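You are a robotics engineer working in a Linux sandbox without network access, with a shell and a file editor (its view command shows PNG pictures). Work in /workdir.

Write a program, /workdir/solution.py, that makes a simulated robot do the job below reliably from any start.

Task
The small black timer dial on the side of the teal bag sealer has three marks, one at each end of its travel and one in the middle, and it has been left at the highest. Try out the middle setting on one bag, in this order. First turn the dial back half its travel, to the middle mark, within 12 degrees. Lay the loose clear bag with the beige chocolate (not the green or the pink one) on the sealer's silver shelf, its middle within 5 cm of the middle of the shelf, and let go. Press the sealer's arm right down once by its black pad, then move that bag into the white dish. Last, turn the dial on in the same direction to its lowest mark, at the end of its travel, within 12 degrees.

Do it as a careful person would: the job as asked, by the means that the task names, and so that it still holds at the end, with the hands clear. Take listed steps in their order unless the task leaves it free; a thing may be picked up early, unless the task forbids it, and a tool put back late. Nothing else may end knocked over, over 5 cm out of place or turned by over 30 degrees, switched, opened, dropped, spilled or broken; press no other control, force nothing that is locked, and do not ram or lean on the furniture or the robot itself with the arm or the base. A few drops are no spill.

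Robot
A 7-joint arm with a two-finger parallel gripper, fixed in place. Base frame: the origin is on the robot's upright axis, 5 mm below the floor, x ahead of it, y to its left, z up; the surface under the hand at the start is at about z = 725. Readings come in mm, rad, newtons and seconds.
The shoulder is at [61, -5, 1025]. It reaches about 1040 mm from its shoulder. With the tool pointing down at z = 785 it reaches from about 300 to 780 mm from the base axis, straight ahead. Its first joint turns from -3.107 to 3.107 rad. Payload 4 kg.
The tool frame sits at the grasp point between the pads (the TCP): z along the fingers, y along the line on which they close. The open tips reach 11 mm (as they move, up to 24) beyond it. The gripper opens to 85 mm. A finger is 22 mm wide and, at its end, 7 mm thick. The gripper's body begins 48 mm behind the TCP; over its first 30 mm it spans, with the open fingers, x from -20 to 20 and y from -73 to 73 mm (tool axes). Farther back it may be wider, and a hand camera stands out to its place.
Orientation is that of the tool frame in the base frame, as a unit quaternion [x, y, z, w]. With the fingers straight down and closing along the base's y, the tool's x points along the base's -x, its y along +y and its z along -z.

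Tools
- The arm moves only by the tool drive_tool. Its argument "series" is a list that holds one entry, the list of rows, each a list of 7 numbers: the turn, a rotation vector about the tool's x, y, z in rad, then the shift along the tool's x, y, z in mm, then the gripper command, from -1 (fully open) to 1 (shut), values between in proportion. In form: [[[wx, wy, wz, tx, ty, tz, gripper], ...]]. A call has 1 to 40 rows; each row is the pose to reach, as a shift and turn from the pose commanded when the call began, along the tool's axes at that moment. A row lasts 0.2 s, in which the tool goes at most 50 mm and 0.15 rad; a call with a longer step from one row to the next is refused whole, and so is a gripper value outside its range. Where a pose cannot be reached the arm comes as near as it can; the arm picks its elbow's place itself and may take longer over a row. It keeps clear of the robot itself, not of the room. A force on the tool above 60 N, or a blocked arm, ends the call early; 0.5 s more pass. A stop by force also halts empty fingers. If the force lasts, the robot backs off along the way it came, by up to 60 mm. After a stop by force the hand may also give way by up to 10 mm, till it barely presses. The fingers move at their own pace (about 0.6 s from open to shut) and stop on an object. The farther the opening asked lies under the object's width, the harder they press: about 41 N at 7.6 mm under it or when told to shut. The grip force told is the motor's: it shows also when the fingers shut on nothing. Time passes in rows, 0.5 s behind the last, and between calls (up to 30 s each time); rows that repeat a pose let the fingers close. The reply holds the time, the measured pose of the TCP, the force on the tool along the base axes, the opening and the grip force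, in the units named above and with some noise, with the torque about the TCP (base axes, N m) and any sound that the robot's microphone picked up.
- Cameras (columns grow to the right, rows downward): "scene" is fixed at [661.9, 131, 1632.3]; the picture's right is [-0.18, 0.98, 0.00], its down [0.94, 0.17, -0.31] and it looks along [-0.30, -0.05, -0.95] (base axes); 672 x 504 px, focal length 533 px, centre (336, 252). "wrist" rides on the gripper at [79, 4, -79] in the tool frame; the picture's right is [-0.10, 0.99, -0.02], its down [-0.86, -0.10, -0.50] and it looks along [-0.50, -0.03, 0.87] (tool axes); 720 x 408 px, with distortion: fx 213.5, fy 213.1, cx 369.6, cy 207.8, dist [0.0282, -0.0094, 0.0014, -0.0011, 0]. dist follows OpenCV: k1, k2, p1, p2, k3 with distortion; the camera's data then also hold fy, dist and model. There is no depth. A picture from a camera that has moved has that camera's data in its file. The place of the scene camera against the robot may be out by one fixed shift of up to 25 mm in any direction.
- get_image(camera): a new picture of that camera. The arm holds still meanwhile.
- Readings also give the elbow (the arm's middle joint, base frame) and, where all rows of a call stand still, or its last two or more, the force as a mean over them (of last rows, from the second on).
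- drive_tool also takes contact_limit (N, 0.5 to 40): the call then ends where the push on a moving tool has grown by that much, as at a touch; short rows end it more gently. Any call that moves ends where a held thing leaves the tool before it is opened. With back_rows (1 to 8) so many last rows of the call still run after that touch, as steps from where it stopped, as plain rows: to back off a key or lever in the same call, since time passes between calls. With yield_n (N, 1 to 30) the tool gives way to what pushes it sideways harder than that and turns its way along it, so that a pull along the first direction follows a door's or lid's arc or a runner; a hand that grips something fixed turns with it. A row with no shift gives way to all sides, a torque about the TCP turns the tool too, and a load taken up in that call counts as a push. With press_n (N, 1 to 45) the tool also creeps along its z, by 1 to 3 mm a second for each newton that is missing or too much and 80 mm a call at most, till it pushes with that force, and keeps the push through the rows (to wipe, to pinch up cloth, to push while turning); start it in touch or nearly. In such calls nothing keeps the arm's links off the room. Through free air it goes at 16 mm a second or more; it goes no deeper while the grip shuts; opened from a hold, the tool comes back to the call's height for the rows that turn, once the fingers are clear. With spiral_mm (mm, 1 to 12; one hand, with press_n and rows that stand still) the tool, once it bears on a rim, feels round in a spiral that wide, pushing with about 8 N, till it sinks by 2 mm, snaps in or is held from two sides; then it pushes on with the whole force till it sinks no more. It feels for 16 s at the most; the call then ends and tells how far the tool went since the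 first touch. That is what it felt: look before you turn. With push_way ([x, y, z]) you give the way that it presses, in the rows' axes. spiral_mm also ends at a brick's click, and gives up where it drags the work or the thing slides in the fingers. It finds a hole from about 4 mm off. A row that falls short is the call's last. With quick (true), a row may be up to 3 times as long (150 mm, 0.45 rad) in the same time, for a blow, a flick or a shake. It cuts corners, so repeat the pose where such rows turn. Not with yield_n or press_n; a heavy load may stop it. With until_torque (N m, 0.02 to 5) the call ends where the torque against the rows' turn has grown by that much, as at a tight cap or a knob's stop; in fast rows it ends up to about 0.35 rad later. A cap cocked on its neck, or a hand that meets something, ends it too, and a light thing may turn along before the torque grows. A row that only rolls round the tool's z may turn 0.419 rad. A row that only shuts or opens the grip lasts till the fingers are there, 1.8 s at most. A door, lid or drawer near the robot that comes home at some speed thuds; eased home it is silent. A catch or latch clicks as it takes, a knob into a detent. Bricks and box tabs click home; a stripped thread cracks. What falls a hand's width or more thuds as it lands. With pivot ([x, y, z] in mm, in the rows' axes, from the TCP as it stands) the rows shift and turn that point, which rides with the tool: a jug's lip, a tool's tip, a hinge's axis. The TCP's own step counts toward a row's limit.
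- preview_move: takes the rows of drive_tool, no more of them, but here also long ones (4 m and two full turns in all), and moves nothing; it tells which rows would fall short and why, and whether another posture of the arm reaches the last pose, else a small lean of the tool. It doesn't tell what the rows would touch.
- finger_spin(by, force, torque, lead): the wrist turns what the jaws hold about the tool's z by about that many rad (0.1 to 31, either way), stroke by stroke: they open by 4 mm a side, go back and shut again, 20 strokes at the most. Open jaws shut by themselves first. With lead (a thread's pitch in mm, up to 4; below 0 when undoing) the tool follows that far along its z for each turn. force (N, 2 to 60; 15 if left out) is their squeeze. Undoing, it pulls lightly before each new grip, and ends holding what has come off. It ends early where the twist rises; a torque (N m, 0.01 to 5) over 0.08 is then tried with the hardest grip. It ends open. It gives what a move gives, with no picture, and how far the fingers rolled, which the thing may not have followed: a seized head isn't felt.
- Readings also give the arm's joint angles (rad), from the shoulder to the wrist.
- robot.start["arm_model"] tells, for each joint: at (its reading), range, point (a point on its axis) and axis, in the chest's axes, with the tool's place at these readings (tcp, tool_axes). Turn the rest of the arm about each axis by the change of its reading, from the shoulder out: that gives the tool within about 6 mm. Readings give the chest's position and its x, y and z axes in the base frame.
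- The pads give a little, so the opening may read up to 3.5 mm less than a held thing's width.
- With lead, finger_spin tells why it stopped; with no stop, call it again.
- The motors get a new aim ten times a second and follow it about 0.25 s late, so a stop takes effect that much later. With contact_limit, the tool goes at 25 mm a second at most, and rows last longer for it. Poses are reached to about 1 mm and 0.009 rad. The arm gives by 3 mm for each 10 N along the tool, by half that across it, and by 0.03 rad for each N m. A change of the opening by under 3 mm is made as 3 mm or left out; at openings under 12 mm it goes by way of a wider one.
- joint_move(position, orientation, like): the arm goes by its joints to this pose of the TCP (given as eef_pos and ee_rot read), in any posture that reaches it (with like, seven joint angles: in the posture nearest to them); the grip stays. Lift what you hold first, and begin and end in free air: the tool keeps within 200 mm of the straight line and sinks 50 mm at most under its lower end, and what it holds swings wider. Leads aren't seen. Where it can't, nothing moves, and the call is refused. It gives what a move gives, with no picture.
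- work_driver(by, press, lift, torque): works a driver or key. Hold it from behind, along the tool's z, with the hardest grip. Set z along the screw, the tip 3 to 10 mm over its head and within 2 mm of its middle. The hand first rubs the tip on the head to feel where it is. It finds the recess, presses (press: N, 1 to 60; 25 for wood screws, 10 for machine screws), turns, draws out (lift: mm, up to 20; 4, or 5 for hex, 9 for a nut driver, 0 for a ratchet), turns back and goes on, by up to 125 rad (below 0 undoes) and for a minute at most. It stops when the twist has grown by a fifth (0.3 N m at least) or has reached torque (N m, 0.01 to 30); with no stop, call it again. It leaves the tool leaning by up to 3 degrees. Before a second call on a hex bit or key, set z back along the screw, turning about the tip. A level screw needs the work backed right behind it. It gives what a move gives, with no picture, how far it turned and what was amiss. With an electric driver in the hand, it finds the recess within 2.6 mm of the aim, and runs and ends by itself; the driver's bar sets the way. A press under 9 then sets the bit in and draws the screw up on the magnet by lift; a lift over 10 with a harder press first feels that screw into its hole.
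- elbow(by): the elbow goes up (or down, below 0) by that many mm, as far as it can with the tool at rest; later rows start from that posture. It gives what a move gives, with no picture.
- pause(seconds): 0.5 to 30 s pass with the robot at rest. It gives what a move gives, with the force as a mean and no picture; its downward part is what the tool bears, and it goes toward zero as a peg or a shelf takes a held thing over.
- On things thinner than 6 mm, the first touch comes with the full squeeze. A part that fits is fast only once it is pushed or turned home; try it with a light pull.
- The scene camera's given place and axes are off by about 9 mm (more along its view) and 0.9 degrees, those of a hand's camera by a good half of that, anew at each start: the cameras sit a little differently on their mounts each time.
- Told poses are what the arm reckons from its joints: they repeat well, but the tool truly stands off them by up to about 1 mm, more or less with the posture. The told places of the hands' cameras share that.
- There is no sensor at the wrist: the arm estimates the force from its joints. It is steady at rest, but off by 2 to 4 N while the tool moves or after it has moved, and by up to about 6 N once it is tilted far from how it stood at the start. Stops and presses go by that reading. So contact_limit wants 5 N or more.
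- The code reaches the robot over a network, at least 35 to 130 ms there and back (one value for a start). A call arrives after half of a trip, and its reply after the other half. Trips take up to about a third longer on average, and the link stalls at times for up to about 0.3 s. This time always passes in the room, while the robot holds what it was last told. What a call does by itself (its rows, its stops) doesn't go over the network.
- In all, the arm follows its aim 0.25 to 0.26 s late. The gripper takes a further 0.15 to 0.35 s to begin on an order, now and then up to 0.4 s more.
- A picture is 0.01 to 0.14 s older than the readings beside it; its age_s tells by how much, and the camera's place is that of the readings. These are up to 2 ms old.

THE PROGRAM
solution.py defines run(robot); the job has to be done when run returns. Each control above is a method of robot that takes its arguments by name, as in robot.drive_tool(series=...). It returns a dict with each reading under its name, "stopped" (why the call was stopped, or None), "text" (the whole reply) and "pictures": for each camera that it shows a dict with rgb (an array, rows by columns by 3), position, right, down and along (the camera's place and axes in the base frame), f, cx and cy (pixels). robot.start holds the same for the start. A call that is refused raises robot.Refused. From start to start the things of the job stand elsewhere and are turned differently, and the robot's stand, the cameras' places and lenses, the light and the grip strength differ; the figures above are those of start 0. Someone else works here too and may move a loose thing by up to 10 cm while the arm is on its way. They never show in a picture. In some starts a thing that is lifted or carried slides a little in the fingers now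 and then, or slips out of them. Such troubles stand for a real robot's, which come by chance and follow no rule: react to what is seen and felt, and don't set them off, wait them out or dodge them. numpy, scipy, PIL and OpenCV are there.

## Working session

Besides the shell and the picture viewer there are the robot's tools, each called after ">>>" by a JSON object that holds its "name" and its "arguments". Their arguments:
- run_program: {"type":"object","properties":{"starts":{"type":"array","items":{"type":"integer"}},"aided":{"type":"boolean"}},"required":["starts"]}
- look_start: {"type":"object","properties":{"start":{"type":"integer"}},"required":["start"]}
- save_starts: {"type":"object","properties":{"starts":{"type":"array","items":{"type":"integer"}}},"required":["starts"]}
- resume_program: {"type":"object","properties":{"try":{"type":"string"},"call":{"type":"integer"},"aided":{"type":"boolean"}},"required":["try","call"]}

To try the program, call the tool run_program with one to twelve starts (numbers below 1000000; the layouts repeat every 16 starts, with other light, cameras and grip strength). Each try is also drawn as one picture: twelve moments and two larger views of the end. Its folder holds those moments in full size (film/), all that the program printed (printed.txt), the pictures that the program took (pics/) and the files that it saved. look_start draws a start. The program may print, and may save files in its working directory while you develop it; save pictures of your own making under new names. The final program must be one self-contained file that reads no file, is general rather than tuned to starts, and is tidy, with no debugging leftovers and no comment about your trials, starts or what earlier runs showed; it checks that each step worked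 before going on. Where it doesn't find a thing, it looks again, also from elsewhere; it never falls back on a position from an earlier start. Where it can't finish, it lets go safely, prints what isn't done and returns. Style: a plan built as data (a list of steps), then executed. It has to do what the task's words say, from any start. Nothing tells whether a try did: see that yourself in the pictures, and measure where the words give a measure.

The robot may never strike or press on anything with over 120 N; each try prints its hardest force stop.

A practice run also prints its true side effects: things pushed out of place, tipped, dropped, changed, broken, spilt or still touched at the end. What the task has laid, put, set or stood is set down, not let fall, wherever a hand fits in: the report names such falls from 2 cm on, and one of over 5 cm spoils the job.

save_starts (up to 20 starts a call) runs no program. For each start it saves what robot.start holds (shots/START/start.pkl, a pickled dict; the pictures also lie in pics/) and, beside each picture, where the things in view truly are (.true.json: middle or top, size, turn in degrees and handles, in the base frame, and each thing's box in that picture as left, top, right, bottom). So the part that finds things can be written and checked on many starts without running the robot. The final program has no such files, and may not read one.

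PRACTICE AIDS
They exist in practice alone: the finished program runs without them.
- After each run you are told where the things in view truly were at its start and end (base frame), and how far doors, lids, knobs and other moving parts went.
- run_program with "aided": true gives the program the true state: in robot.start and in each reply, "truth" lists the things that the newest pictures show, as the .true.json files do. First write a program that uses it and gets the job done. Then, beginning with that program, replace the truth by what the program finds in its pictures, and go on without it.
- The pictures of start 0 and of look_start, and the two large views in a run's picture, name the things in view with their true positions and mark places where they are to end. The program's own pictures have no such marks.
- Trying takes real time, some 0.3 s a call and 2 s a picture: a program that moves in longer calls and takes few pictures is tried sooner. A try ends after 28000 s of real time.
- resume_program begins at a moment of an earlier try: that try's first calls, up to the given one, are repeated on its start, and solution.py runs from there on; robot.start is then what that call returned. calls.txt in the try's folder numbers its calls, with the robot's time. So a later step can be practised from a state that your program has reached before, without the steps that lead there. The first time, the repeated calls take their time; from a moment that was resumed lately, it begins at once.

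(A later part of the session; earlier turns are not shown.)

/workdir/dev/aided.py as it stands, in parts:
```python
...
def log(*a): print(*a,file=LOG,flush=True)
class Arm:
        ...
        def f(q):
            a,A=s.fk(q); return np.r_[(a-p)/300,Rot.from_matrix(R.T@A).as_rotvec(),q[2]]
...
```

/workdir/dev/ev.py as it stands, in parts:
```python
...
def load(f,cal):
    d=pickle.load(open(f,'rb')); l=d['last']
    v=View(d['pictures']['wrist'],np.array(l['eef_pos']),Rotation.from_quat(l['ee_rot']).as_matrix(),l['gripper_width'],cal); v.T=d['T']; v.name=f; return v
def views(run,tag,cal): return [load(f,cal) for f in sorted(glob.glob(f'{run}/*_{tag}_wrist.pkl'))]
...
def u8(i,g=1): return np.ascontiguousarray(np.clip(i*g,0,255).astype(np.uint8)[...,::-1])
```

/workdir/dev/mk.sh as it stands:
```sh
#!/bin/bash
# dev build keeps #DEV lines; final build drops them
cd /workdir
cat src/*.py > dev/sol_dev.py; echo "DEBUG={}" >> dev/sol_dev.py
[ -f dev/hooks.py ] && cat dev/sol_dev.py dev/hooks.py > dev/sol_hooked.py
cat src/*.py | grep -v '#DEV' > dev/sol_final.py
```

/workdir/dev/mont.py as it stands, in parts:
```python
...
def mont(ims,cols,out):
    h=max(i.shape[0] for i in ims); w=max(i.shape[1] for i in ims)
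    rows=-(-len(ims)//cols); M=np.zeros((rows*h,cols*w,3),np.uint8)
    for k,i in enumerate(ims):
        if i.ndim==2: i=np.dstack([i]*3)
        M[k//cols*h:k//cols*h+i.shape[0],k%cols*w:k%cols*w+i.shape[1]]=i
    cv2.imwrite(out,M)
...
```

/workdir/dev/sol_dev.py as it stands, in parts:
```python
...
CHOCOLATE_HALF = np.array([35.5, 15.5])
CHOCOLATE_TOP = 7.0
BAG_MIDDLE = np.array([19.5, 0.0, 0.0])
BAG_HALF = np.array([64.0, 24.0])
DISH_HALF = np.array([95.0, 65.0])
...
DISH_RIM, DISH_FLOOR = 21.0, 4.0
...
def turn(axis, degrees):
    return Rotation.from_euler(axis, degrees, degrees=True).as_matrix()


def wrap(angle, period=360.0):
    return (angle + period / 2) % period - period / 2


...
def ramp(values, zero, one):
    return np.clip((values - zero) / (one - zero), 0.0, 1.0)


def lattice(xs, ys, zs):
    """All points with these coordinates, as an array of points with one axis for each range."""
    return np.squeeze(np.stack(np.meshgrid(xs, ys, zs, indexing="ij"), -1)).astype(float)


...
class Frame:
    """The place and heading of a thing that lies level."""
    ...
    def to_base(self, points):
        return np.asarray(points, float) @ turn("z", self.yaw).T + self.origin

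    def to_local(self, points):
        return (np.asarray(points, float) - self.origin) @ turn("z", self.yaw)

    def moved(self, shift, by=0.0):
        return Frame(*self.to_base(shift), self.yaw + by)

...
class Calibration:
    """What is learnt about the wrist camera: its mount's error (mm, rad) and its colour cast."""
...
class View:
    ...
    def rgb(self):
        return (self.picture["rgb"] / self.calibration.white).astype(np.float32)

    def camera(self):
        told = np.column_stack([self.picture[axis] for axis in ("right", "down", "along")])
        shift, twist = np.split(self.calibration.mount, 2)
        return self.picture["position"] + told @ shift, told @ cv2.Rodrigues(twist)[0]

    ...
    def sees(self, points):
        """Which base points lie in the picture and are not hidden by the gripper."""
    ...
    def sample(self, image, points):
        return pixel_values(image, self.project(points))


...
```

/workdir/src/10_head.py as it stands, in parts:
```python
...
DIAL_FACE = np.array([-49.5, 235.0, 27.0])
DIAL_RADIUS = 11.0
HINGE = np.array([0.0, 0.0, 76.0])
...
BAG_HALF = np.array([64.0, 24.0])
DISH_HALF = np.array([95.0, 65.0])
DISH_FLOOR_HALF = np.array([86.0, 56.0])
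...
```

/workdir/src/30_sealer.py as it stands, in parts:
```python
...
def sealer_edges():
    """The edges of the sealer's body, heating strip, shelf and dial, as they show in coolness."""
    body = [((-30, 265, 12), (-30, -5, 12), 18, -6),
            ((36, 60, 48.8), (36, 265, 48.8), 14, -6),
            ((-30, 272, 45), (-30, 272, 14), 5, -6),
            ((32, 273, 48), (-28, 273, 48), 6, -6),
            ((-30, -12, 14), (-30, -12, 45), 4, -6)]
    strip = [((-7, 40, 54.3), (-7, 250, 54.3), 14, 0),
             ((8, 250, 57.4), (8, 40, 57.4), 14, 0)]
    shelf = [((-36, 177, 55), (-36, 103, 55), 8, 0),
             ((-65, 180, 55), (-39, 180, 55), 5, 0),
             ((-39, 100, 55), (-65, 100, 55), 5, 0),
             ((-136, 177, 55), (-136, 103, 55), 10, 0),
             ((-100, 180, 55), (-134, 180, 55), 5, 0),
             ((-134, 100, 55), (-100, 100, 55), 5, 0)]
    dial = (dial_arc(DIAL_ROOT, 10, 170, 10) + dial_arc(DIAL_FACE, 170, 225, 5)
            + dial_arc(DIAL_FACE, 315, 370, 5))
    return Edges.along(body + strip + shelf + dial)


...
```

```bash
cd /workdir && cat dev/ev.py dev/t3.py dev/t2.py dev/bagrect.py dev/mont.py
```

```text
import sys,glob,pickle,json,time
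sys.path.insert(0,'/workdir/dev')
from sol_dev import *
from mont import mont
import vis0
np.set_printoptions(linewidth=200,suppress=True,precision=2)
BA=json.load(open('dev/ba.json'))
def load(f,cal):
    d=pickle.load(open(f,'rb')); l=d['last']
    v=View(d['pictures']['wrist'],np.array(l['eef_pos']),Rotation.from_quat(l['ee_rot']).as_matrix(),l['gripper_width'],cal); v.T=d['T']; v.name=f; return v
def views(run,tag,cal): return [load(f,cal) for f in sorted(glob.glob(f'{run}/*_{tag}_wrist.pkl'))]
def true_sealer(v): return Frame(*vis0.V.sealer(v))
def u8(i,g=1): return np.ascontiguousarray(np.clip(i*g,0,255).astype(np.uint8)[...,::-1])
from ev import *
out={}
for run in BA:
    t=time.process_time()
    cal=Calibration(np.zeros(6),np.ones(3)); sv=views(run,'survey',cal); ts=true_sealer(sv[0])
    trace_fingers(sv); m1=cal.mount[:3].copy()
    d=find_dish(sv,Frame(450,200,725),300); td=sv[-1].T['white dish']; cal.white=colour_cast(sv,d)
    s0=spot_sealer(sv,725); s1=fit_sealer(sv,s0,trace_fingers(sv)); f1=DEBUG['fit']
    vs=sv+views(run,'sealer',cal)[:2]; s2=fit_sealer(vs,s1,trace_fingers(vs)); f2=DEBUG['fit']
    e=lambda s:np.r_[ts.to_local(s.to_base(DIAL_FACE))-DIAL_FACE,s.yaw-ts.yaw].round(1)
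    print(run[5:],'dish',(d.origin-td['top'])[:2].round(),wrap(d.yaw-td['yaw']-90,180),round(float(DEBUG['dish']),2),cal.white,'| spot',e(s0),'fit',e(s1),round(f1,2),e(s2),round(f2,2),'mount',(cal.mount-BA[run])[:3].round(1),np.degrees(cal.mount-BA[run])[3:].round(2),round(time.process_time()-t,1))
    s=''
    for v in views(run,'dial',cal)[:6:2]+views(run,'dial',cal)[5:]:
        s3=fit_sealer([v],s2); f3=DEBUG['fit']; a=read_dial(v,s3 or s2); s+=f"  {e(s3) if s3 else None} {f3:.2f} n{DEBUG['n']} da {a-v.T['sealer timer dial']['now']:.1f} ({DEBUG['dial']:.0f} {DEBUG['off']})"
    print(s)
    out[run]=(cal.mount,cal.white,s2.x,s2.y,s2.z,s2.yaw)
pickle.dump(out,open('dev/cal.pkl','wb'))
from ev import *
sc=[18,14,5,6,4,14,14,8,5,5,10,5,5,3,4,3,5,5]; si=np.repeat(np.arange(len(sc)),sc)
for tag,k in [('survey',0),('sealer',0),('sealer',1),('dial',0),('padpre',0)]:
    rows=[]
    for run in BA:
        cal=Calibration(np.array(BA[run]),np.ones(3)); v=views(run,tag,cal)[k]; s=true_sealer(views(run,'survey',cal)[0])
        P,T,N=sealer_outline(v,s); f,ac,w=trace_edges(v,coolness(v),P,T,4); ok=(w>.3)&v.sees(P+2*N)&v.sees(P-2*N)&~behind_shelf(v,s,P)
        mm=np.sum((f-v.project(P))*ac,1)/np.sum((v.project(P+N)-v.project(P))*ac,1)
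        rows.append([np.median(mm[(si==k)&ok]) if ((si==k)&ok).any() else np.nan for k in range(len(sc))])
    print(tag,np.nanmedian(rows,0)); print('    sd',np.nanstd(rows,0))

ims=[]
for run in BA:
    cal=Calibration(np.array(BA[run]),np.ones(3)); sv=views(run,'survey',cal); td=sv[-1].T['white dish']; F=Frame(*td['top'],td['yaw']+90)
    P=F.to_base(lattice(np.arange(-120,121,1.5),np.arange(-100,101,1.5),17)); im=u8(np.mean([v.sample(v.rgb,P) for v in sv],0)); w=np.mean([whiteness(v.sample(v.rgb,P))[0] for v in sv],0)
    o=abs(outside_box(F.to_local(P),DISH_HALF,20))<.6; w=u8(np.dstack([w*127+128]*3)); im[o]=(255,0,0); w[o]=(0,0,255); ims.append(np.vstack([im,w]))
mont(ims,9,'dev/m.png')
from vis0 import *
import json
C=json.load(open('dev/ba.json')); ims=[]; avg=[]
for run in C:
    if run.endswith('t5') or run.endswith('t1'): continue
    for tag,k in [('survey',0),('survey',1),('survey',2),('bagfar',0),('bagnear',0),('bagpre',0),('bagat',0),('baglift',0),('shelfpre',0),('shelfover',0),('laid',0),('laidfar',0),('bagpre',1),('dishpre',0),('indish',0),('end',0)]:
        v=V(sorted(glob.glob(f'{run}/*_{tag}_wrist.pkl'))[k]).fix(np.array(C[run])); b=v.T['filled almond bag']
        x=np.r_[b['centre'],b['yaw']+90]
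        ims.append(u8(v.samp(world(x,grid([0,0,3],[0,1,0],[1,0,0],(-42,42),(-76,76),.9)))))
        if tag=='bagnear': avg.append(v.samp(world(x,grid([0,0,3],[0,1,0],[1,0,0],(-42,42),(-76,76),1))))
mont(ims,16,'dev/m.png')
a=np.mean(avg,0); np.set_printoptions(linewidth=200)
print([(k-42,int(t)) for k,t in enumerate(a[30:80].mean(0)[:,1]) if 11<abs(k-42)<25]); print([(k-76,int(t)) for k,t in enumerate(a[:,32:52].mean(1)[:,1]) if 10<k<26 or 82<k<95])
import sys,cv2,numpy as np,pickle
def load(f):
    if f.endswith('.pkl'):
        d=pickle.load(open(f,'rb')); return list(d['pictures'].values())[0]['rgb'][...,::-1].copy()
    return cv2.imread(f)
def mont(ims,cols,out):
    h=max(i.shape[0] for i in ims); w=max(i.shape[1] for i in ims)
    rows=-(-len(ims)//cols); M=np.zeros((rows*h,cols*w,3),np.uint8)
    for k,i in enumerate(ims):
        if i.ndim==2: i=np.dstack([i]*3)
        M[k//cols*h:k//cols*h+i.shape[0],k%cols*w:k%cols*w+i.shape[1]]=i
    cv2.imwrite(out,M)
if __name__=='__main__':
    mont([load(f) for f in sys.argv[3:]],int(sys.argv[2]),sys.argv[1])
```

```bash
cd /workdir && sed -i 's/DISH_HALF = np.array(\[95.0, 65.0\])/DISH_HALF = np.array([99.0, 69.0])/; s/DIAL_RADIUS = 11.0/DIAL_RADIUS = 11.4/' src/10_head.py && sed -i 's/, -6),$/, -7),/; s/, 4, -6)\]/, 4, -7)]/' src/30_sealer.py && grep -n '\-7)' src/30_sealer.py; dev/mk.sh; python3 dev/t3.py
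```

```text
22:    body = [((-30, 265, 12), (-30, -5, 12), 18, -7),
23:            ((36, 60, 48.8), (36, 265, 48.8), 14, -7),
24:            ((-30, 272, 45), (-30, 272, 14), 5, -7),
25:            ((32, 273, 48), (-28, 273, 48), 6, -7),
26:            ((-30, -12, 14), (-30, -12, 45), 4, -7)]
008_start0 dish [0. 3.] 1.0 0.82 [1.   1.03 0.97] | spot [ 6.4 -2.  -8.1 -1.6] fit [-1.1 -0.  -0.  -0.1] 0.88 [ 0.   0.4 -0.   0. ] 0.9 mount [-0.4  0.7  0. ] [0.07 0.   0.06] 0.9
  [ 0.2  0.3 -0.   0.1] 0.89 n93 da -2.0 (74 [-0.5  -0.25])  [ 0.   0.3 -0.   0.1] 0.89 n93 da 0.8 (76 [-0.25 -0.25])  [ 0.9 -0.6 -0.   0. ] 0.88 n93 da -1.6 (81 [0. 0.])  [ 1.2 -1.  -0.   0. ] 0.76 n93 da -1.0 (70 [0.5 0. ])
008_start10 dish [0. 0.] -1.0 0.78 [0.97 1.03 0.99] | spot [ 0.3 -6.6  6.9  1.3] fit [-0.5 -0.5  1.9  0.1] 0.82 [-0.1  1.1  0.3  0.2] 0.86 mount [1.8 0.9 0.5] [ 0.12  0.02 -0.05] 0.9
  [0.7 0.7 0.3 0.2] 0.86 n83 da 0.0 (54 [-0.25 -0.5 ])  [0.8 0.6 0.3 0.2] 0.85 n84 da 0.3 (57 [-0.25 -0.25])  [1.  0.4 0.3 0.2] 0.84 n83 da 0.0 (58 [0. 0.])  [0.9 0.7 0.3 0.2] 0.85 n84 da -1.3 (51 [ 0.   -0.25])
008_start12 dish [ 2. -2.] 2.0 0.83 [0.99 1.04 0.96] | spot [10.2  0.2 -3.1  1.4] fit [ 0.6  1.1 -2.  -0.2] 0.88 [ 1.2  2.3 -1.5 -0.1] 0.82 mount [-1.1  0.7  0.4] [ 0.15  0.12 -0.03] 1.0
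  [ 3.  -0.3 -1.5  0.7] 0.80 n82 da 0.0 (59 [-0.25 -1.  ])  [ 3.2 -0.5 -1.5  0.7] 0.73 n83 da 0.8 (73 [ 0.  -0.5])  [ 3.  -0.9 -1.5  0.9] 0.63 n79 da 0.3 (71 [ 0.25 -0.25])  [ 1.1 -0.2 -1.5  0.5] 0.60 n81 da 1.2 (65 [0.25 0.  ])
008_start14 dish [-4.  0.] 2.0 0.84 [0.99 1.06 0.95] | spot [-0.4 -3.   0.1  0.9] fit [-1.6  0.7  2.   0.1] 0.83 [-1.2  0.3 -0.7  0. ] 0.85 mount [-0.1 -1.  -1.1] [0.01 0.02 0.03] 1.0
  [-1.1 -0.  -0.7 -0.2] 0.82 n76 da 0.0 (71 [-0.75 -0.75])  [-1.1  0.3 -0.7 -0.3] 0.82 n76 da 0.6 (73 [-0.5  -0.75])  [-1.  -0.2 -0.7 -0.1] 0.86 n78 da -0.3 (76 [-0.25 -0.25])  [-0.9 -0.1 -0.7 -0.1] 0.84 n80 da 1.2 (73 [-0.25 -0.75])
008_start3 dish [-1.  1.] 1.0 0.87 [0.99 0.98 1.03] | spot [ 8.5 -1.8 -6.9  0.3] fit [-0.6 -0.1  1.8  0.2] 0.86 [-0.2 -0.1  0.8  0.1] 0.89 mount [ 0.2 -0.2 -0.1] [-0.02 -0.08  0.02] 1.0
  [-0.6  0.6  0.8  0.1] 0.80 n89 da 0.0 (72 [-0.75 -0.5 ])  [-0.6  0.2  0.8  0.1] 0.85 n89 da 0.2 (70 [-0.5  -0.25])  [ 0.2 -0.6  0.8  0. ] 0.85 n89 da -1.5 (73 [0. 0.])  [-0.5  0.4  0.8  0. ] 0.81 n89 da -1.0 (74 [-1.   -0.75])
008_start5 dish [ 4. -2.] -1.0 0.83 [0.97 1.03 1.  ] | spot [ 3.1 -2.5 -0.9  1.9] fit [-0.  -0.2  2.7 -0.2] 0.88 [ 0.5 -0.2  0.3 -0.2] 0.9 mount [ 0.6  0.3 -0.5] [ 0.03 -0.03  0.03] 1.0
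  [ 0.1  0.6  0.3 -0.2] 0.84 n88 da 2.0 (65 [-0.75 -0.5 ])  [ 0.5  0.4  0.3 -0.2] 0.86 n85 da -0.7 (65 [-0.75  0.  ])  [ 0.2  0.6  0.3 -0.2] 0.83 n86 da 0.4 (76 [-1.   -0.75])  [ 0.1  0.5  0.3 -0.2] 0.83 n86 da 0.4 (72 [-0.5 -0.5])
008_start6 dish [7. 0.] 0.0 0.77 [0.92 1.   1.08] | spot [11.5  0.1 -3.9  2.9] fit [-0.  -0.3  0.5 -0. ] 0.83 [-0.4  0.3 -0.4 -0.1] 0.83 mount [ 0.5  0.3 -0.4] [ 0.18 -0.02  0.03] 1.1
  [ 1.3 -0.4 -0.4  0.5] 0.81 n72 da 2.0 (76 [-0.25 -0.5 ])  [ 0.7 -0.7 -0.4  0.1] 0.79 n73 da -0.7 (69 [-0.25 -0.5 ])  [ 1.2 -0.6 -0.4  0.1] 0.79 n71 da -0.1 (74 [ 0.  -0.5])  [ 1.4 -1.3 -0.4  0.3] 0.76 n71 da -0.3 (67 [-0.25 -1.  ])
008_start9 dish [-1. -1.] 0.0 0.87 [0.96 1.05 0.99] | spot [  6.5  -0.3 -10.1   1.4] fit [-0.3 -1.   1.5 -0.3] 0.88 [ 0.2  0.1  0.8 -0.1] 0.9 mount [-0.1  1.2 -0.8] [ 0.09  0.04 -0.02] 1.0
  [ 0.5  0.1  0.8 -0.1] 0.83 n81 da 1.0 (71 [ 0.   -0.25])  [ 0.6  0.7  0.8 -0. ] 0.84 n82 da -0.1 (74 [-0.25 -0.25])  [ 0.6  0.3  0.8 -0.1] 0.82 n83 da 1.4 (76 [ 0.25 -0.25])  [ 0.4  0.3  0.8 -0. ] 0.80 n81 da -0.1 (66 [ 0.   -0.25])
005_start1 dish [-2.  2.] -1.0 0.82 [1.04 1.02 0.94] | spot [ 6.2 -1.9 -3.9 -0.8] fit [-1.2 -0.2  0.5 -0.2] 0.87 [-0.2  0.7  0.  -0.1] 0.88 mount [ 0.2 -0.8  0.6] [ 0.06 -0.04  0.02] 1.0
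  [ 0.2  0.7  0.  -0.1] 0.89 n85 da 0.0 (77 [-0.25 -0.75])  [ 0.3  0.5  0.  -0.1] 0.88 n86 da 1.5 (87 [-0.25 -0.5 ])  [ 0.   0.7  0.  -0.1] 0.87 n85 da 0.3 (80 [-0.25 -0.5 ])  [ 0.4  0.5  0.  -0.1] 0.88 n85 da -0.1 (76 [ 0.  -0.5])
```

View /workdir/start0/pics/000_scene.png

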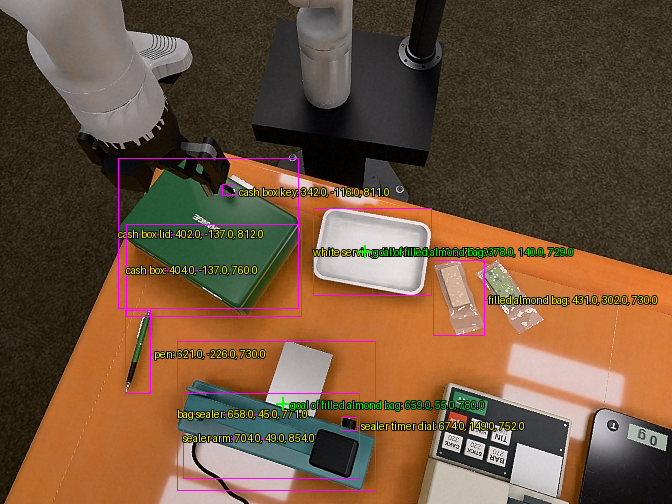

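```bash
cd /workdir && cat dev/vis0.py && PYTHONPATH=dev python3 dev/bagrect.py
```

```text
import numpy as np, cv2, pickle, glob, sys
from scipy.spatial.transform import Rotation as Rot
from scipy.optimize import least_squares
sys.path.insert(0,'/workdir/dev')
from mont import mont
class V:
    def __init__(s,f):
        d=pickle.load(open(f,'rb')); p=d['pictures']['wrist']; s.p=p; s.T=d['T']; s.last=d['last']; s.name=f
        s.rgb=p['rgb'].astype(np.float32); s.A0=Rot.from_matrix(np.column_stack([p['right'],p['down'],p['along']])).as_matrix(); s.o0=np.array(p['position'],float)
        s.tp=np.array(s.last['eef_pos']); s.tR=Rot.from_quat(s.last['ee_rot']).as_matrix(); s.w=s.last['gripper_width']; s.fix(np.zeros(6))
    def fix(s,c):
        s.A=s.A0@Rot.from_rotvec(c[3:6]).as_matrix(); s.o=s.o0+s.A0@c[:3]; return s
    def proj(s,P):
        c=(P-s.o)@s.A; x=c[...,0]/c[...,2]; y=c[...,1]/c[...,2]; k1,k2,p1,p2,k3=s.p['dist']; r=x*x+y*y; g=1+k1*r+k2*r*r
        return np.stack([s.p['f']*(x*g+2*p1*x*y+p2*(r+2*x*x))+s.p['cx']-.5, s.p['fy']*(y*g+p1*(r+2*y*y)+2*p2*x*y)+s.p['cy']-.5],-1)
    def samp(s,P):
        u=s.proj(P).astype(np.float32); return cv2.remap(s.rgb,u[...,0],u[...,1],cv2.INTER_CUBIC)
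    def rays(s,u):
        K=np.array([[s.p['f'],0,s.p['cx']-.5],[0,s.p['fy'],s.p['cy']-.5],[0,0,1]])
        n=cv2.undistortPointsIter(np.asarray(u,float).reshape(-1,1,2),K,np.array(s.p['dist'],float),None,None,(3,50,1e-8)).reshape(-1,2)
        r=np.c_[n,np.ones(len(n))]@s.A.T; return r/np.linalg.norm(r,axis=1)[:,None]
    def sealer(s):
        T=s.T; M=np.array([[0,0,76],[0,222.1,182.4],[-35,235,27],[-42,235,27],[-46,140,55]]); P=np.array([T['sealer arm']['pivot'],T['sealer arm']['handles'][0],T['sealer timer dial']['pivot'],T['sealer timer dial']['centre'],T['sealer shelf']['top']])
        f=lambda x:(M@Rot.from_euler('z',x[3],degrees=True).as_matrix().T+x[:3]-P).ravel()
        return least_squares(f,np.r_[P[0]-[0,0,76],0]).x
def grid(o,a,b,ra,rb,step):
    A,B=np.meshgrid(np.arange(*ra,step),np.arange(*rb,step)); return np.array(o,float)+A[...,None]*np.array(a)+B[...,None]*np.array(b)
def world(x,P): return P@Rot.from_euler('z',x[3],degrees=True).as_matrix().T+x[:3]
def u8(i,g=1): return np.ascontiguousarray(np.clip(i*g,0,255).astype(np.uint8)[...,::-1])Traceback (most recent call last):
  File "/workdir/dev/bagrect.py", line 1, in <module>
    from vis0 import *
  File "/workdir/dev/vis0.py", line 1, in <module>
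    import numpy as np, cv2, pickle, glob, sys
ModuleNotFoundError: No module named 'cv2'
```

View /workdir/dev/m.png

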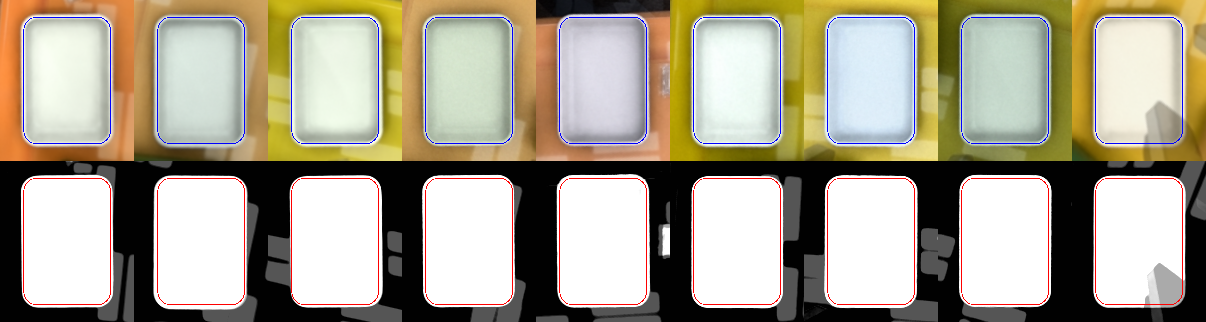

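```bash
cd /workdir && python3 dev/bagrect.py
```

```text
[(-24, 181), (-23, 190), (-22, 190), (-21, 187), (-20, 182), (-19, 177), (-18, 173), (-17, 170), (-16, 178), (-15, 194), (-14, 202), (-13, 205), (-12, 206), (12, 198), (13, 198), (14, 199), (15, 190), (16, 170), (17, 167), (18, 170), (19, 171), (20, 174), (21, 178), (22, 178), (23, 175), (24, 169)]
[(-65, 146), (-64, 161), (-63, 159), (-62, 157), (-61, 150), (-60, 143), (-59, 131), (-58, 123), (-57, 122), (-56, 128), (-55, 164), (-54, 187), (-53, 190), (-52, 190), (-51, 191), (7, 200), (8, 204), (9, 208), (10, 210), (11, 207), (12, 204), (13, 204), (14, 205), (15, 200), (16, 186), (17, 173), (18, 168)]
```

View /workdir/dev/m.png

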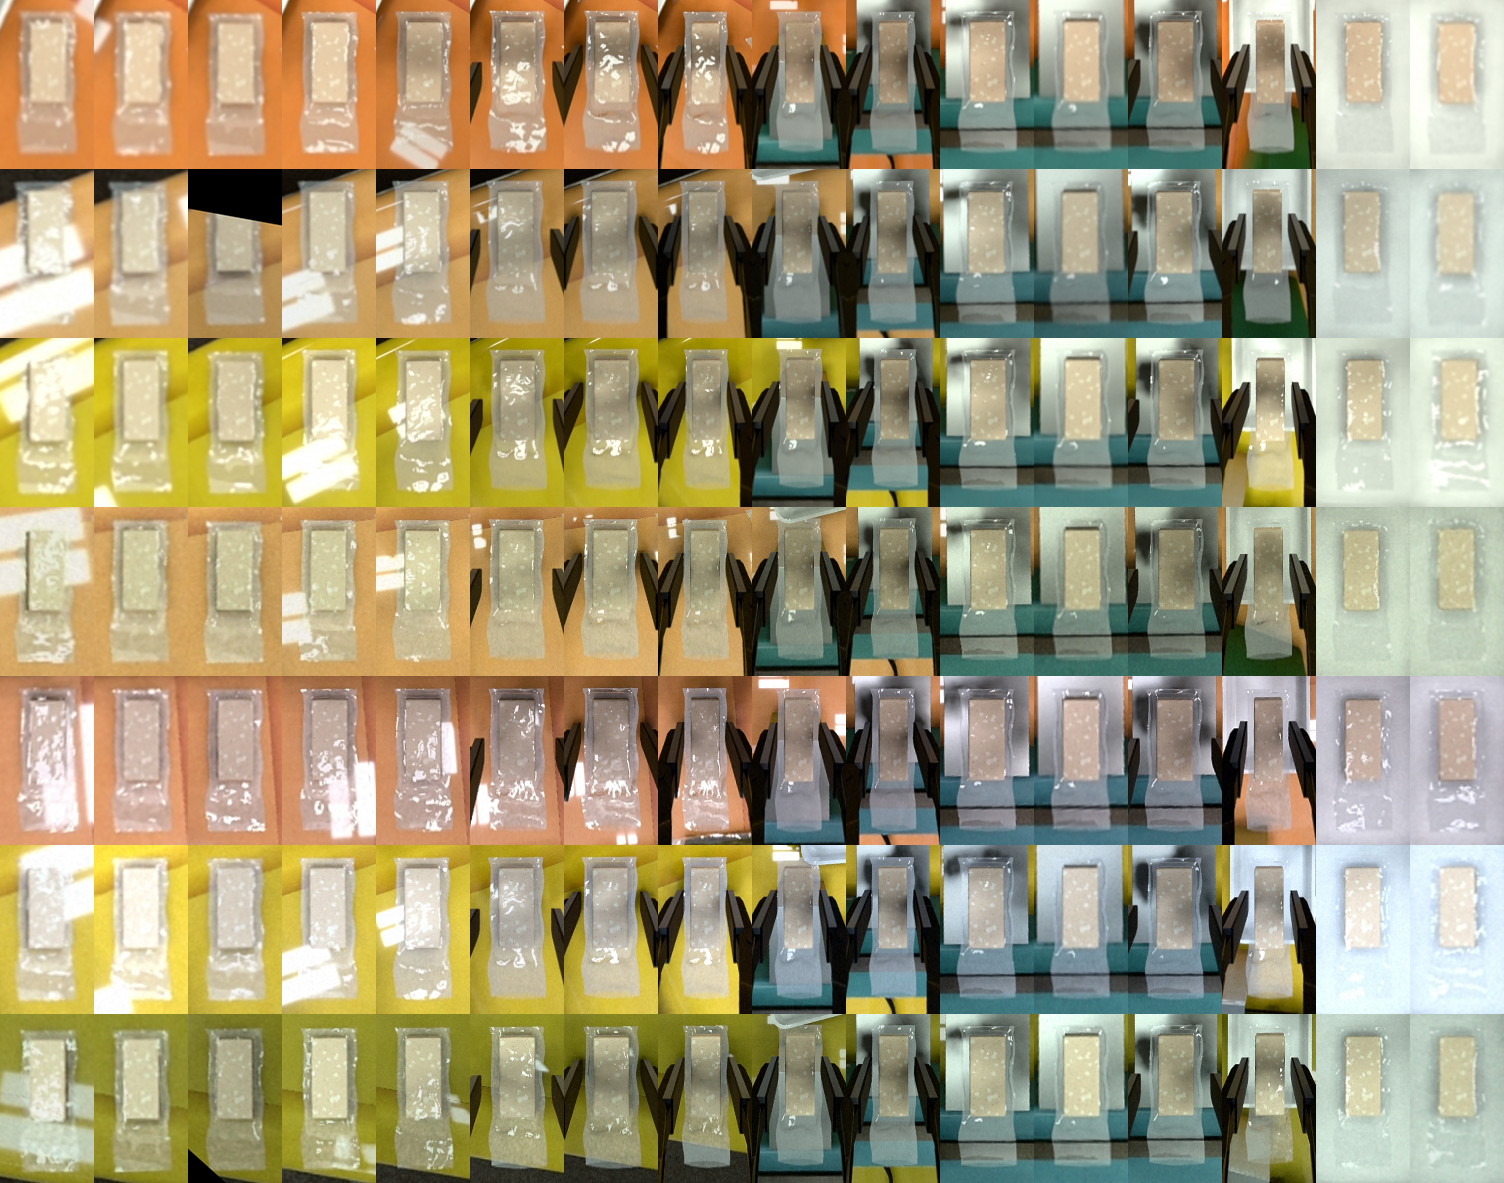

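```bash
cd /workdir && cat > dev/t4.py <<'EOF'
from ev import *
C=pickle.load(open('dev/cal.pkl','rb'))
def chroma(rgb): l=np.log(rgb+4); return np.stack([l[...,0]-l[...,1],l[...,1]-l[...,2],rgb[...,1]/100],-1)
def st(v,P):
    s=v.sees(P)
    if s.mean()<.5: return '      --      '
    c=np.median(chroma(v.sample(v.rgb,P))[s],0); return '%5.2f %4.2f %3.1f'%tuple(c)
ch=lattice(np.arange(-32,33,2),np.arange(-12,13,2),7); fl=lattice(np.arange(50,78,2),np.arange(-18,19,2),2); tb=lattice(np.arange(-30,78,2),[-36,-32,32,36],0)
for run in C:
    cal=Calibration(*C[run][:2]); sv=views(run,'survey',cal)
    if run==list(C)[0]: print([n for n in sv[-1].T])
    def F(v,n='filled almond bag',T=None):
        b=(T or v.T)[n]; return Frame(*(np.array(b['centre'])-[0,0,4]),b['yaw']+90).moved(-BAG_MIDDLE)
    v=sv[1]; s=f"{run[9:]:8s} ch {st(v,F(v).to_base(ch))} fl {st(v,F(v).to_base(fl))} tb {st(v,F(v).to_base(tb))}"
    for n in sv[-1].T:
        if 'bag' in n and 'almond' not in n and 'sealer' not in n: s+=f" |{n[7:10]} {st(v,F(v,n,sv[-1].T).to_base(ch))}"
    for tag,k in [('bagnear',0),('bagpre',0),('laid',0),('bagpre',-1),('indish',0)]:
        v=views(run,tag,cal)[k]; s+=f" |{tag[-4:]} {st(v,F(v).to_base(ch))}"
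    print(s)
ims=[]
for run in C:
    cal=Calibration(*C[run][:2]); sv=views(run,'survey',cal)
    P=lattice(np.arange(150,750,2),np.arange(-50,850,2),C[run][4]+5)
    s=np.array([v.sees(P) for v in sv])[...,None]; im=np.where(s,[v.sample(v.rgb,P) for v in sv],np.nan)
    ims.append(u8(np.nan_to_num(np.nanmedian(im,0))))
mont(ims,3,'dev/m.png')
EOF
python3 dev/t4.py 2>&1 | grep -v Warn
```

```text
  ims.append(u8(np.nan_to_num(np.nanmedian(im,0))))
['sealer timer dial', 'filled almond bag', 'sealer shelf', 'sealer arm', 'white dish', 'cash box lid', 'cash box key', 'cash box', 'pen', 'white serving dish', 'bag sealer', 'filled matcha bag', 'print key', 'clear key', 'pouch key', 'cake key', 'stick key', 'tin key', 'bar key', 'kitchen scale tare button', 'till', 'till paper cover']
start0   ch  0.13 0.12 2.1 fl  0.22 0.13 1.7 tb  0.52 0.65 1.4 |mat -0.07 0.24 1.9 |near  0.15 0.13 1.6 |gpre  0.14 0.12 1.6 |laid  0.14 0.13 1.8 |gpre  0.16 0.14 1.4 |dish  0.15 0.13 1.9
start10  ch  0.10 0.10 2.1 fl  0.14 0.12 1.9 tb  0.31 0.46 1.6 |mat -0.03 0.12 2.1 |near  0.10 0.10 2.0 |gpre  0.10 0.11 1.6 |laid  0.11 0.12 1.8 |gpre  0.12 0.13 1.6 |dish  0.11 0.11 1.8
start12  ch  0.10 0.12 2.1 fl  0.10 0.23 2.0 tb  0.13 1.40 1.8 |mat -0.07 0.20 1.9 |near  0.09 0.10 2.1 |gpre  0.10 0.12 1.6 |laid  0.10 0.12 1.7 |gpre  0.11 0.13 1.4 |dish  0.10 0.12 2.0
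start14  ch  0.09 0.12 1.9 fl  0.14 0.13 1.8 tb  0.31 0.41 1.6 |mat -0.06 0.17 1.8 |near  0.10 0.12 2.0 |gpre  0.10 0.13 1.7 |laid  0.10 0.13 1.7 |gpre  0.10 0.15 1.3 |dish  0.10 0.13 1.8
start3   ch  0.11 0.12 1.9 fl  0.15 0.11 1.8 tb  0.36 0.39 1.6 |mat -0.06 0.16 1.9 |near  0.10 0.11 1.7 |gpre  0.10 0.11 1.5 |laid  0.11 0.13 1.6 |gpre  0.12 0.14 1.3 |dish  0.11 0.12 1.8
start5   ch  0.10 0.16 2.2 fl  0.13 0.29 1.8 tb  0.15 2.20 1.5 |mat -0.08 0.20 2.1 |near  0.11 0.17 1.9 |gpre  0.10 0.17 1.9 |laid       --       |gpre  0.10 0.16 2.1 |dish  0.10 0.16 2.2
start6   ch  0.10 0.13 2.5 fl  0.11 0.18 2.4 tb  0.19 1.04 2.2 |mat -0.08 0.22 2.4 |near  0.11 0.12 2.3 |gpre  0.11 0.12 1.8 |laid  0.12 0.13 1.8 |gpre  0.13 0.14 1.5 |dish  0.12 0.12 2.4
start9   ch  0.10 0.13 2.0 fl  0.11 0.25 1.6 tb  0.11 1.09 1.3 |mat -0.08 0.19 1.9 |near  0.11 0.13 1.9 |gpre  0.11 0.13 1.7 |laid  0.10 0.14 1.7 |gpre  0.11 0.14 1.5 |dish  0.10 0.13 2.0
start1   ch  0.09 0.12 2.1 fl  0.14 0.27 1.9 tb  0.25 1.19 1.4 |mat -0.08 0.20 2.1 |near  0.11 0.14 2.1 |gpre  0.11 0.15 1.7 |laid       --       |gpre  0.09 0.11 2.0 |dish       --      
```

View /workdir/dev/m.png

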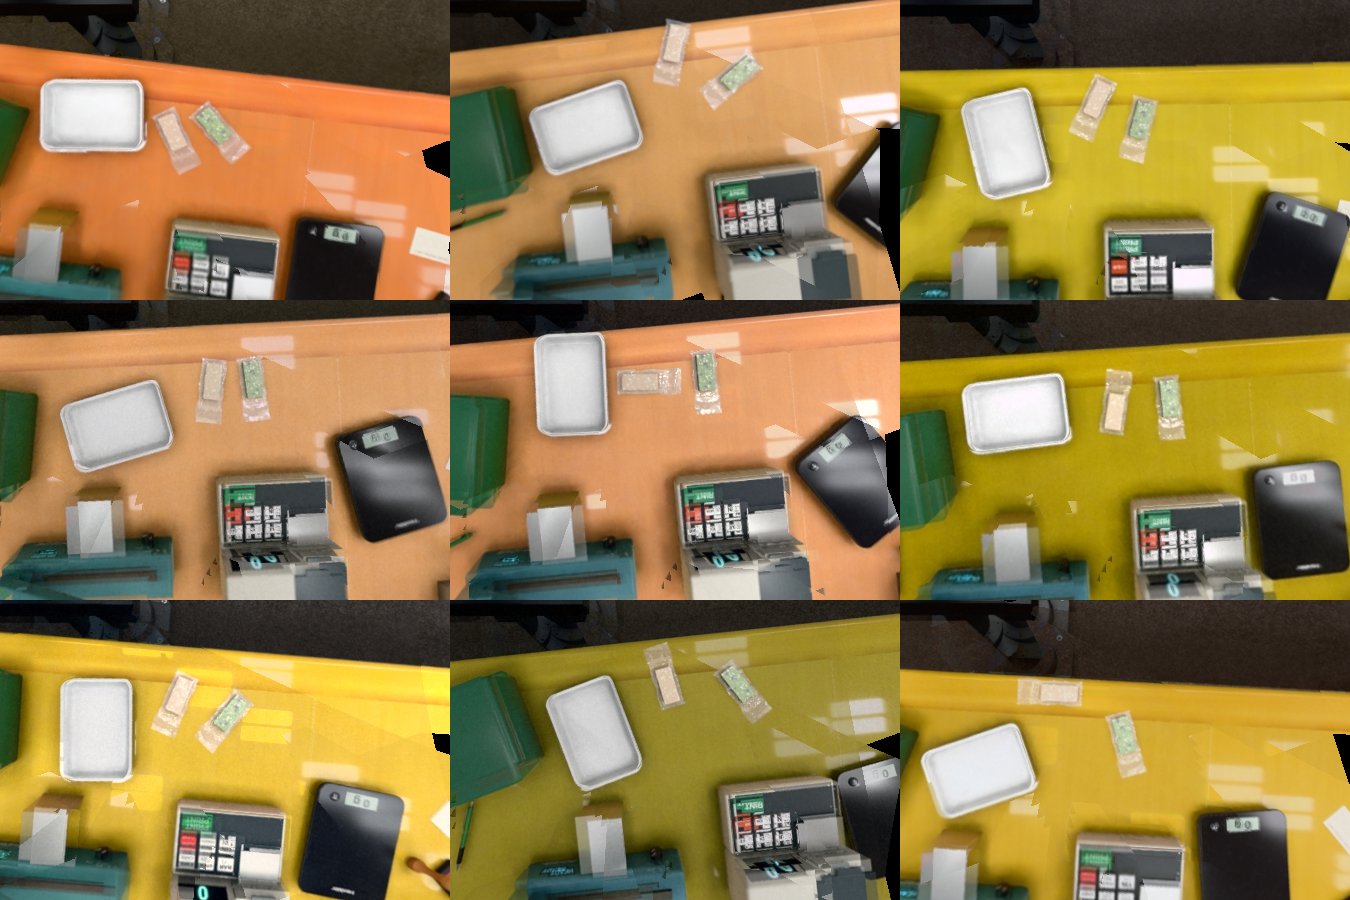

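```bash
cd /workdir && cat > src/40_dish.py <<'EOF'
# ---------------------------------------------------------------- the dish and the bag

def outside_box(points, half, corner=0.0):
    """Signed level distance of points from a rectangle with rounded corners."""
    beyond = np.abs(points[..., :2]) - half + corner
    return (np.linalg.norm(np.maximum(beyond, 0), axis=-1)
            + np.minimum(beyond.max(axis=-1), 0) - corner)


def band(distance, inner, outer):
    """Weights that take the mean over the cells between two signed distances."""
    mask = ramp(distance, inner - 1, inner + 1) * ramp(distance, outer + 1, outer - 1)
    return mask / mask.sum()


def plan_view(views, centre, radius, step):
    """A level square seen from above: its points, its colours and where it is seen at all.
    The lower median over the views drops the lamps' glints, which move with the camera."""
    steps = np.arange(-radius, radius + step / 2, step)
    plane = centre + lattice(steps, steps, 0)
    seen = np.array([view.sees(plane) for view in views])[..., None]
    colours = np.sort(np.where(seen, [view.sample(view.rgb, plane) for view in views], 999), axis=0)
    middle = np.maximum(seen.sum(axis=0, keepdims=True) - 1, 0) // 2
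    return plane, np.take_along_axis(colours, middle, axis=0)[0], seen.any(axis=(0, 3))


@dataclass(frozen=True)
class Pattern:
    """How a thing looks from above: colour classes, and their weights around the thing."""
    classify: object
    weigh: object
    height: float
    size: float

    def search(self, views, centre, radius, step, yaws):
        """The best frame on the surface at `centre`, and its score, which is 1 at the most."""
        border = int(np.ceil(self.size / step))
        plane, rgb, seen = plan_view(views, centre + [0, 0, self.height], radius + border * step, step)
        layers = [np.float32(layer * seen) for layer in self.classify(rgb)]
        steps = step * np.arange(-border, border + 1)
        cells = lattice(steps, steps, 0)
        scores = np.array([sum(cv2.matchTemplate(layer, np.float32(weights), cv2.TM_CCORR)
                               for layer, weights in zip(layers, self.weigh(cells @ turn("z", yaw))))
                           for yaw in yaws])
        heading, row, column = np.unravel_index(np.argmax(scores), scores.shape)
        x, y, _ = plane[row + border, column + border]
        return Frame(x, y, centre[2], wrap(yaws[heading])), scores.max()

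    def find(self, views, around, radius, swing=180.0):
        """Search coarsely within a radius and a swing of a frame, then finely."""
        yaws = around.yaw + np.arange(-swing, swing, 6.0)
        rough, _ = self.search(views, around.origin, radius, 3.0, yaws)
        yaws = rough.yaw + np.arange(-7.0, 7.1)
        return self.search(views, rough.origin, 6.0, 1.5 if self.size > 100 else 1.0, yaws)


def dish_classes(rgb):
    low, high = rgb.min(axis=-1), rgb.max(axis=-1) + 1
    return [2 * ramp(low / high, 0.6, 0.75) * ramp(high, 70, 110) - 1]


def dish_weights(points):
    out = outside_box(points, DISH_HALF, corner=20)
    return [(band(out, -99, 0) + band(out, -12, 0)) / 4 - band(out, 0, 12) / 2]


def tints(rgb):
    """How much redder than green, and how much greener than blue, as logarithms."""
    red, green, blue = np.moveaxis(np.log(rgb + 4), -1, 0)
    return red - green, green - blue


def chocolate_classes(rgb):
    red, yellow = tints(rgb)
    beige = (ramp(red, 0.02, 0.06) * ramp(red, 0.24, 0.18) * ramp(yellow, 0.04, 0.08)
             * ramp(yellow, 0.26, 0.19) * ramp(rgb[..., 1], 45, 75))
    return [2 * beige - 1]


def chocolate_weights(points):
    out = outside_box(points, CHOCOLATE_HALF)
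    return [(band(out, -99, 0) + band(out, -4, 0) - band(out, 0, 5) - band(out, 0, 12)) / 4]


def bag_classes(rgb):
    """Beige; pale, as the film makes the table look, with glints left open; and lightness."""
    red, yellow = tints(rgb)
    pale = (ramp(red + yellow, 0.62, 0.45) * ramp(red, -0.05, -0.01) * ramp(yellow, -0.05, -0.01)
            * ramp(rgb[..., 1], 55, 85))
    glint = ramp(np.hypot(red, yellow), 0.1, 0.05) * ramp(rgb[..., 1], 110, 150)
    lightness = np.log(np.clip(rgb[..., 2], 90, 215) / 140)
    return [chocolate_classes(rgb)[0] * (1 - glint), (2 * pale - 1) * (1 - glint), lightness]


def bag_weights(points):
    chocolate = outside_box(points, CHOCOLATE_HALF)
    film = outside_box(points - BAG_MIDDLE, BAG_HALF)
    return [0.25 * band(chocolate, -99, 0),
            0.2 * band(film, -99, 0) + 0.15 * band(film, -6, 0) - 0.35 * band(film, 0, 9),
            0.4 * (band(chocolate, -4, 0) - band(chocolate, 0, 4))]


DISH = Pattern(dish_classes, dish_weights, DISH_RIM, 126.0)
CHOCOLATE = Pattern(chocolate_classes, chocolate_weights, CHOCOLATE_TOP, 52.0)
BAG = Pattern(bag_classes, bag_weights, CHOCOLATE_TOP - 1, 98.0)


def colour_cast(views, dish):
    """The colour in which the camera shows the white dish, where it isn't overexposed."""
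    inside = dish.to_base(lattice(np.arange(-84, 85, 3), np.arange(-54, 55, 3), DISH_RIM))
    rgb = np.concatenate([view.sample(np.float32(view.picture["rgb"]), inside)[view.sees(inside)]
                          for view in views])
    high = rgb.max(axis=1)
    rgb = rgb[high <= max(240, np.percentile(high, 10))] + 1
    return np.median(rgb / rgb.mean(axis=1, keepdims=True), axis=0)


EOF
cat > dev/t5.py <<'EOF'
from ev import *
C=pickle.load(open('dev/cal.pkl','rb'))
def F(T,n='filled almond bag'):
    b=T[n]; return Frame(*(np.array(b['centre'])-[0,0,4]),b['yaw']+90).moved(-BAG_MIDDLE)
def err(r,t): f,s=r; e=t.to_local(f.origin); return '%3.0f%3.0f%4.0f %.2f'%(e[0],e[1],wrap(f.yaw-t.yaw),s)
for run in C:
    cal=Calibration(*C[run][:2]); sv=views(run,'survey',cal); z=C[run][4]; t0=time.process_time()
    t=F(sv[-1].T); r=BAG.find(sv,Frame(420,300,z),300); s=f"{run[9:]:8s}{err(r,t)} {time.process_time()-t0:.1f}s"
    flip=lambda vs,t:BAG.find(vs,t.moved(2*BAG_MIDDLE,180),9,9)[1]
    s+=' flip %.2f'%flip(sv,t)+' grn %.2f'%BAG.find(sv,F(sv[-1].T,'filled matcha bag').moved(BAG_MIDDLE),36)[1]
    for tag,k in [('survey',0),('bagfar',0),('bagnear',0),('bagpre',0),('bagat',0)]:
        v=views(run,tag,cal)[k]; t=replace(F(v.T),z=z); s+=f" |{err(BAG.find([v],t,100),t)} {flip([v],t):.2f}"
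    for tag,k in [('shelfover',0),('laid',0),('bagpre',-1),('indish',0)]:
        v=views(run,tag,cal)[k]; t=F(v.T); s+=f" |{err(CHOCOLATE.find([v],t,50,90),t)}"
    print(s)
EOF
dev/mk.sh; python3 dev/t5.py; grep -ho '"name": "[^"]*bag[^"]*"' -r shots | sort | uniq -c
```

```text
start0   -0  0   0 0.95 0.4s flip 0.75 grn 0.42 | -1  0   0 0.92 0.72 | -1  0   0 0.97 0.78 |  0  0  -1 0.87 0.71 |  0  0   0 0.82 0.72 | -1  0   0 0.80 0.75 | -0  1   1 0.55 | -2 -0   0 0.87 | -2 -0   0 0.86 | -1 -0   0 0.88
start10  -1  0   1 0.89 0.4s flip 0.83 grn 0.46 | 60114 144 0.48 0.26 | -1  1   2 0.82 0.70 | -0  1   1 0.77 0.70 | 38  1-180 0.76 0.76 | -9 -0   0 0.67 0.63 | -1  1   4 0.58 |  0  1   0 0.86 |  0  1   0 0.85 |  0  0   0 0.84
start12  -1  1   0 0.96 0.4s flip 0.74 grn 0.39 | -1  2  -1 0.58 0.51 | -1 -0   1 0.76 0.54 |  0  0   0 0.82 0.67 |  0  0   0 0.87 0.70 | -1 -0   0 0.79 0.61 | -2 -2   0 0.56 | -2  0   0 0.90 | -2  0   0 0.89 | -2  0   1 0.81
start14  -2 -0   0 0.89 0.4s flip 0.84 grn 0.39 | 41  0-179 0.56 0.56 | -1 -0   0 0.86 0.78 | -1 -0   0 0.84 0.81 | -1 -0  -1 0.89 0.86 | -1 -1  -1 0.74 0.73 | -3  1   4 0.57 | -2  1   0 0.87 | -2  1   0 0.88 | -2 -2   0 0.84
start3   -0  0   0 0.90 0.4s flip 0.85 grn 0.44 | -1 -1  -2 0.54 0.46 |  0  0  -1 0.75 0.64 |  0  0   0 0.77 0.72 | 38  1-179 0.78 0.78 | 37  0-179 0.66 0.66 | -1  2   1 0.54 |  0  0   0 0.86 | -1 -1   0 0.85 |  0  0   1 0.86
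start5   -1  0   0 0.96 0.4s flip 0.63 grn 0.36 |  0  0  -1 0.63 0.46 | -2  1   0 0.95 0.63 | -1  1   0 0.95 0.66 | 17 -9   0 0.89 0.63 | -0  1  -2 0.76 0.57 |-22 20 -85 0.15 |-17 16  66 0.19 |  1 -1   0 0.69 |  0 -1   1 0.67
start6   -1 -0   0 0.96 0.4s flip 0.80 grn 0.45 | -2 -1   0 0.78 0.64 | -1 -0   1 0.88 0.81 | -1 -0   0 0.89 0.80 | -1 -0   0 0.90 0.80 | -1 -0   0 0.74 0.66 | -2 -2   0 0.56 | -1 -0   0 0.87 |  0  0   0 0.86 | -1  0   1 0.87
start9    2 -0   1 1.02 0.4s flip 0.72 grn 0.44 |  2 -1   0 0.53 0.38 |  1  1   0 1.01 0.80 |  1  1   0 0.93 0.77 |  1  1   0 0.92 0.81 |  1  1   0 0.81 0.74 |  0  0  -2 0.61 |  0  0   0 0.87 | -1  1   0 0.86 | -1  0   1 0.81
start1    1 -1   0 0.94 0.4s flip 0.68 grn 0.43 |  0  0  -1 0.82 0.66 |  0  0   0 0.94 0.66 | -1  1   0 0.92 0.69 | -1  1  -1 0.88 0.79 |  0  0  -1 0.77 0.71 | 59-53 -97 0.00 | 59-53 -97 0.00 |-10 -1  14 0.38 | 39 54 -70 0.16
     10 "name": "bag sealer"
     32 "name": "filled almond bag"
      4 "name": "filled matcha bag"
```

```bash
cd /workdir && cat > dev/t6.py <<'EOF'
from ev import *
C=pickle.load(open('dev/cal.pkl','rb'))
def F(T,n='filled almond bag'):
    b=T[n]; return Frame(*(np.array(b['centre'])-[0,0,4]),b['yaw']+90).moved(-BAG_MIDDLE)
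ims=[]
for run in C:
    cal=Calibration(*C[run][:2]); sv=views(run,'survey',cal); z=C[run][4]
    s=run[9:].ljust(8)
    for vs in [sv,views(run,'bagfar',cal),views(run,'bagnear',cal)]:
        t=replace(F(sv[-1].T),z=z); t,_=BAG.find(vs,t,9,9)
        P,rgb,seen=plan_view(vs,t.to_base(BAG_MIDDLE)+[0,0,6],75,1.)
        out=[]
        for f in (t,t.moved(2*BAG_MIDDLE,180)):
            d=outside_box(f.to_local(P),CHOCOLATE_HALF); L=np.log(rgb+4); L=np.minimum(L,np.median(L[d<0],0)+.03)
            w=band(d,-4,0)-band(d,0,4); out.append((L*w[...,None]).sum((0,1)))
        s+=f' {out[0]} {out[0]-out[1]} |'
        Q=t.to_base(lattice(np.arange(-55,95,.8),np.arange(-36,36,.8),6)); ims.append(u8(np.median([v.sample(v.rgb,Q) for v in vs],0)))
    print(s)
mont(ims,15,'dev/m.png')
EOF
python3 dev/t6.py
```

```text
start0   [0.14 0.17 0.18] [0.11 0.15 0.15] | [0.18 0.22 0.22] [0.13 0.16 0.16] | [0.12 0.15 0.13] [0.07 0.09 0.08] |
start10  [0.17 0.18 0.17] [0.14 0.15 0.15] | [0.16 0.17 0.17] [0.1  0.11 0.11] | [0.15 0.16 0.15] [0.14 0.15 0.15] |
start12  [0.14 0.14 0.21] [0.1  0.11 0.17] | [0.16 0.17 0.23] [0.09 0.08 0.11] | [0.15 0.15 0.2 ] [0.15 0.15 0.22] |
start14  [0.13 0.14 0.14] [0.09 0.11 0.11] | [0.13 0.15 0.15] [0.11 0.13 0.13] | [0.13 0.15 0.14] [0.1  0.12 0.11] |
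start3   [0.11 0.13 0.13] [0.08 0.1  0.1 ] | [0.15 0.16 0.15] [0.11 0.11 0.1 ] | [0.13 0.14 0.13] [0.12 0.13 0.12] |
start5   [0.23 0.23 0.31] [0.2  0.2  0.29] | [0.27 0.26 0.33] [0.22 0.22 0.3 ] | [0.24 0.23 0.29] [0.18 0.18 0.24] |
start6   [0.12 0.13 0.18] [0.09 0.11 0.15] | [0.16 0.17 0.19] [0.11 0.11 0.13] | [0.15 0.15 0.17] [0.15 0.15 0.18] |
start9   [0.29 0.29 0.34] [0.24 0.24 0.31] | [0.3  0.28 0.33] [0.19 0.18 0.23] | [0.28 0.27 0.31] [0.2  0.19 0.22] |
start1   [0.08 0.11 0.18] [0.06 0.09 0.17] | [0.11 0.13 0.2 ] [0.09 0.12 0.2 ] | [0.11 0.12 0.16] [0.07 0.08 0.13] |
```

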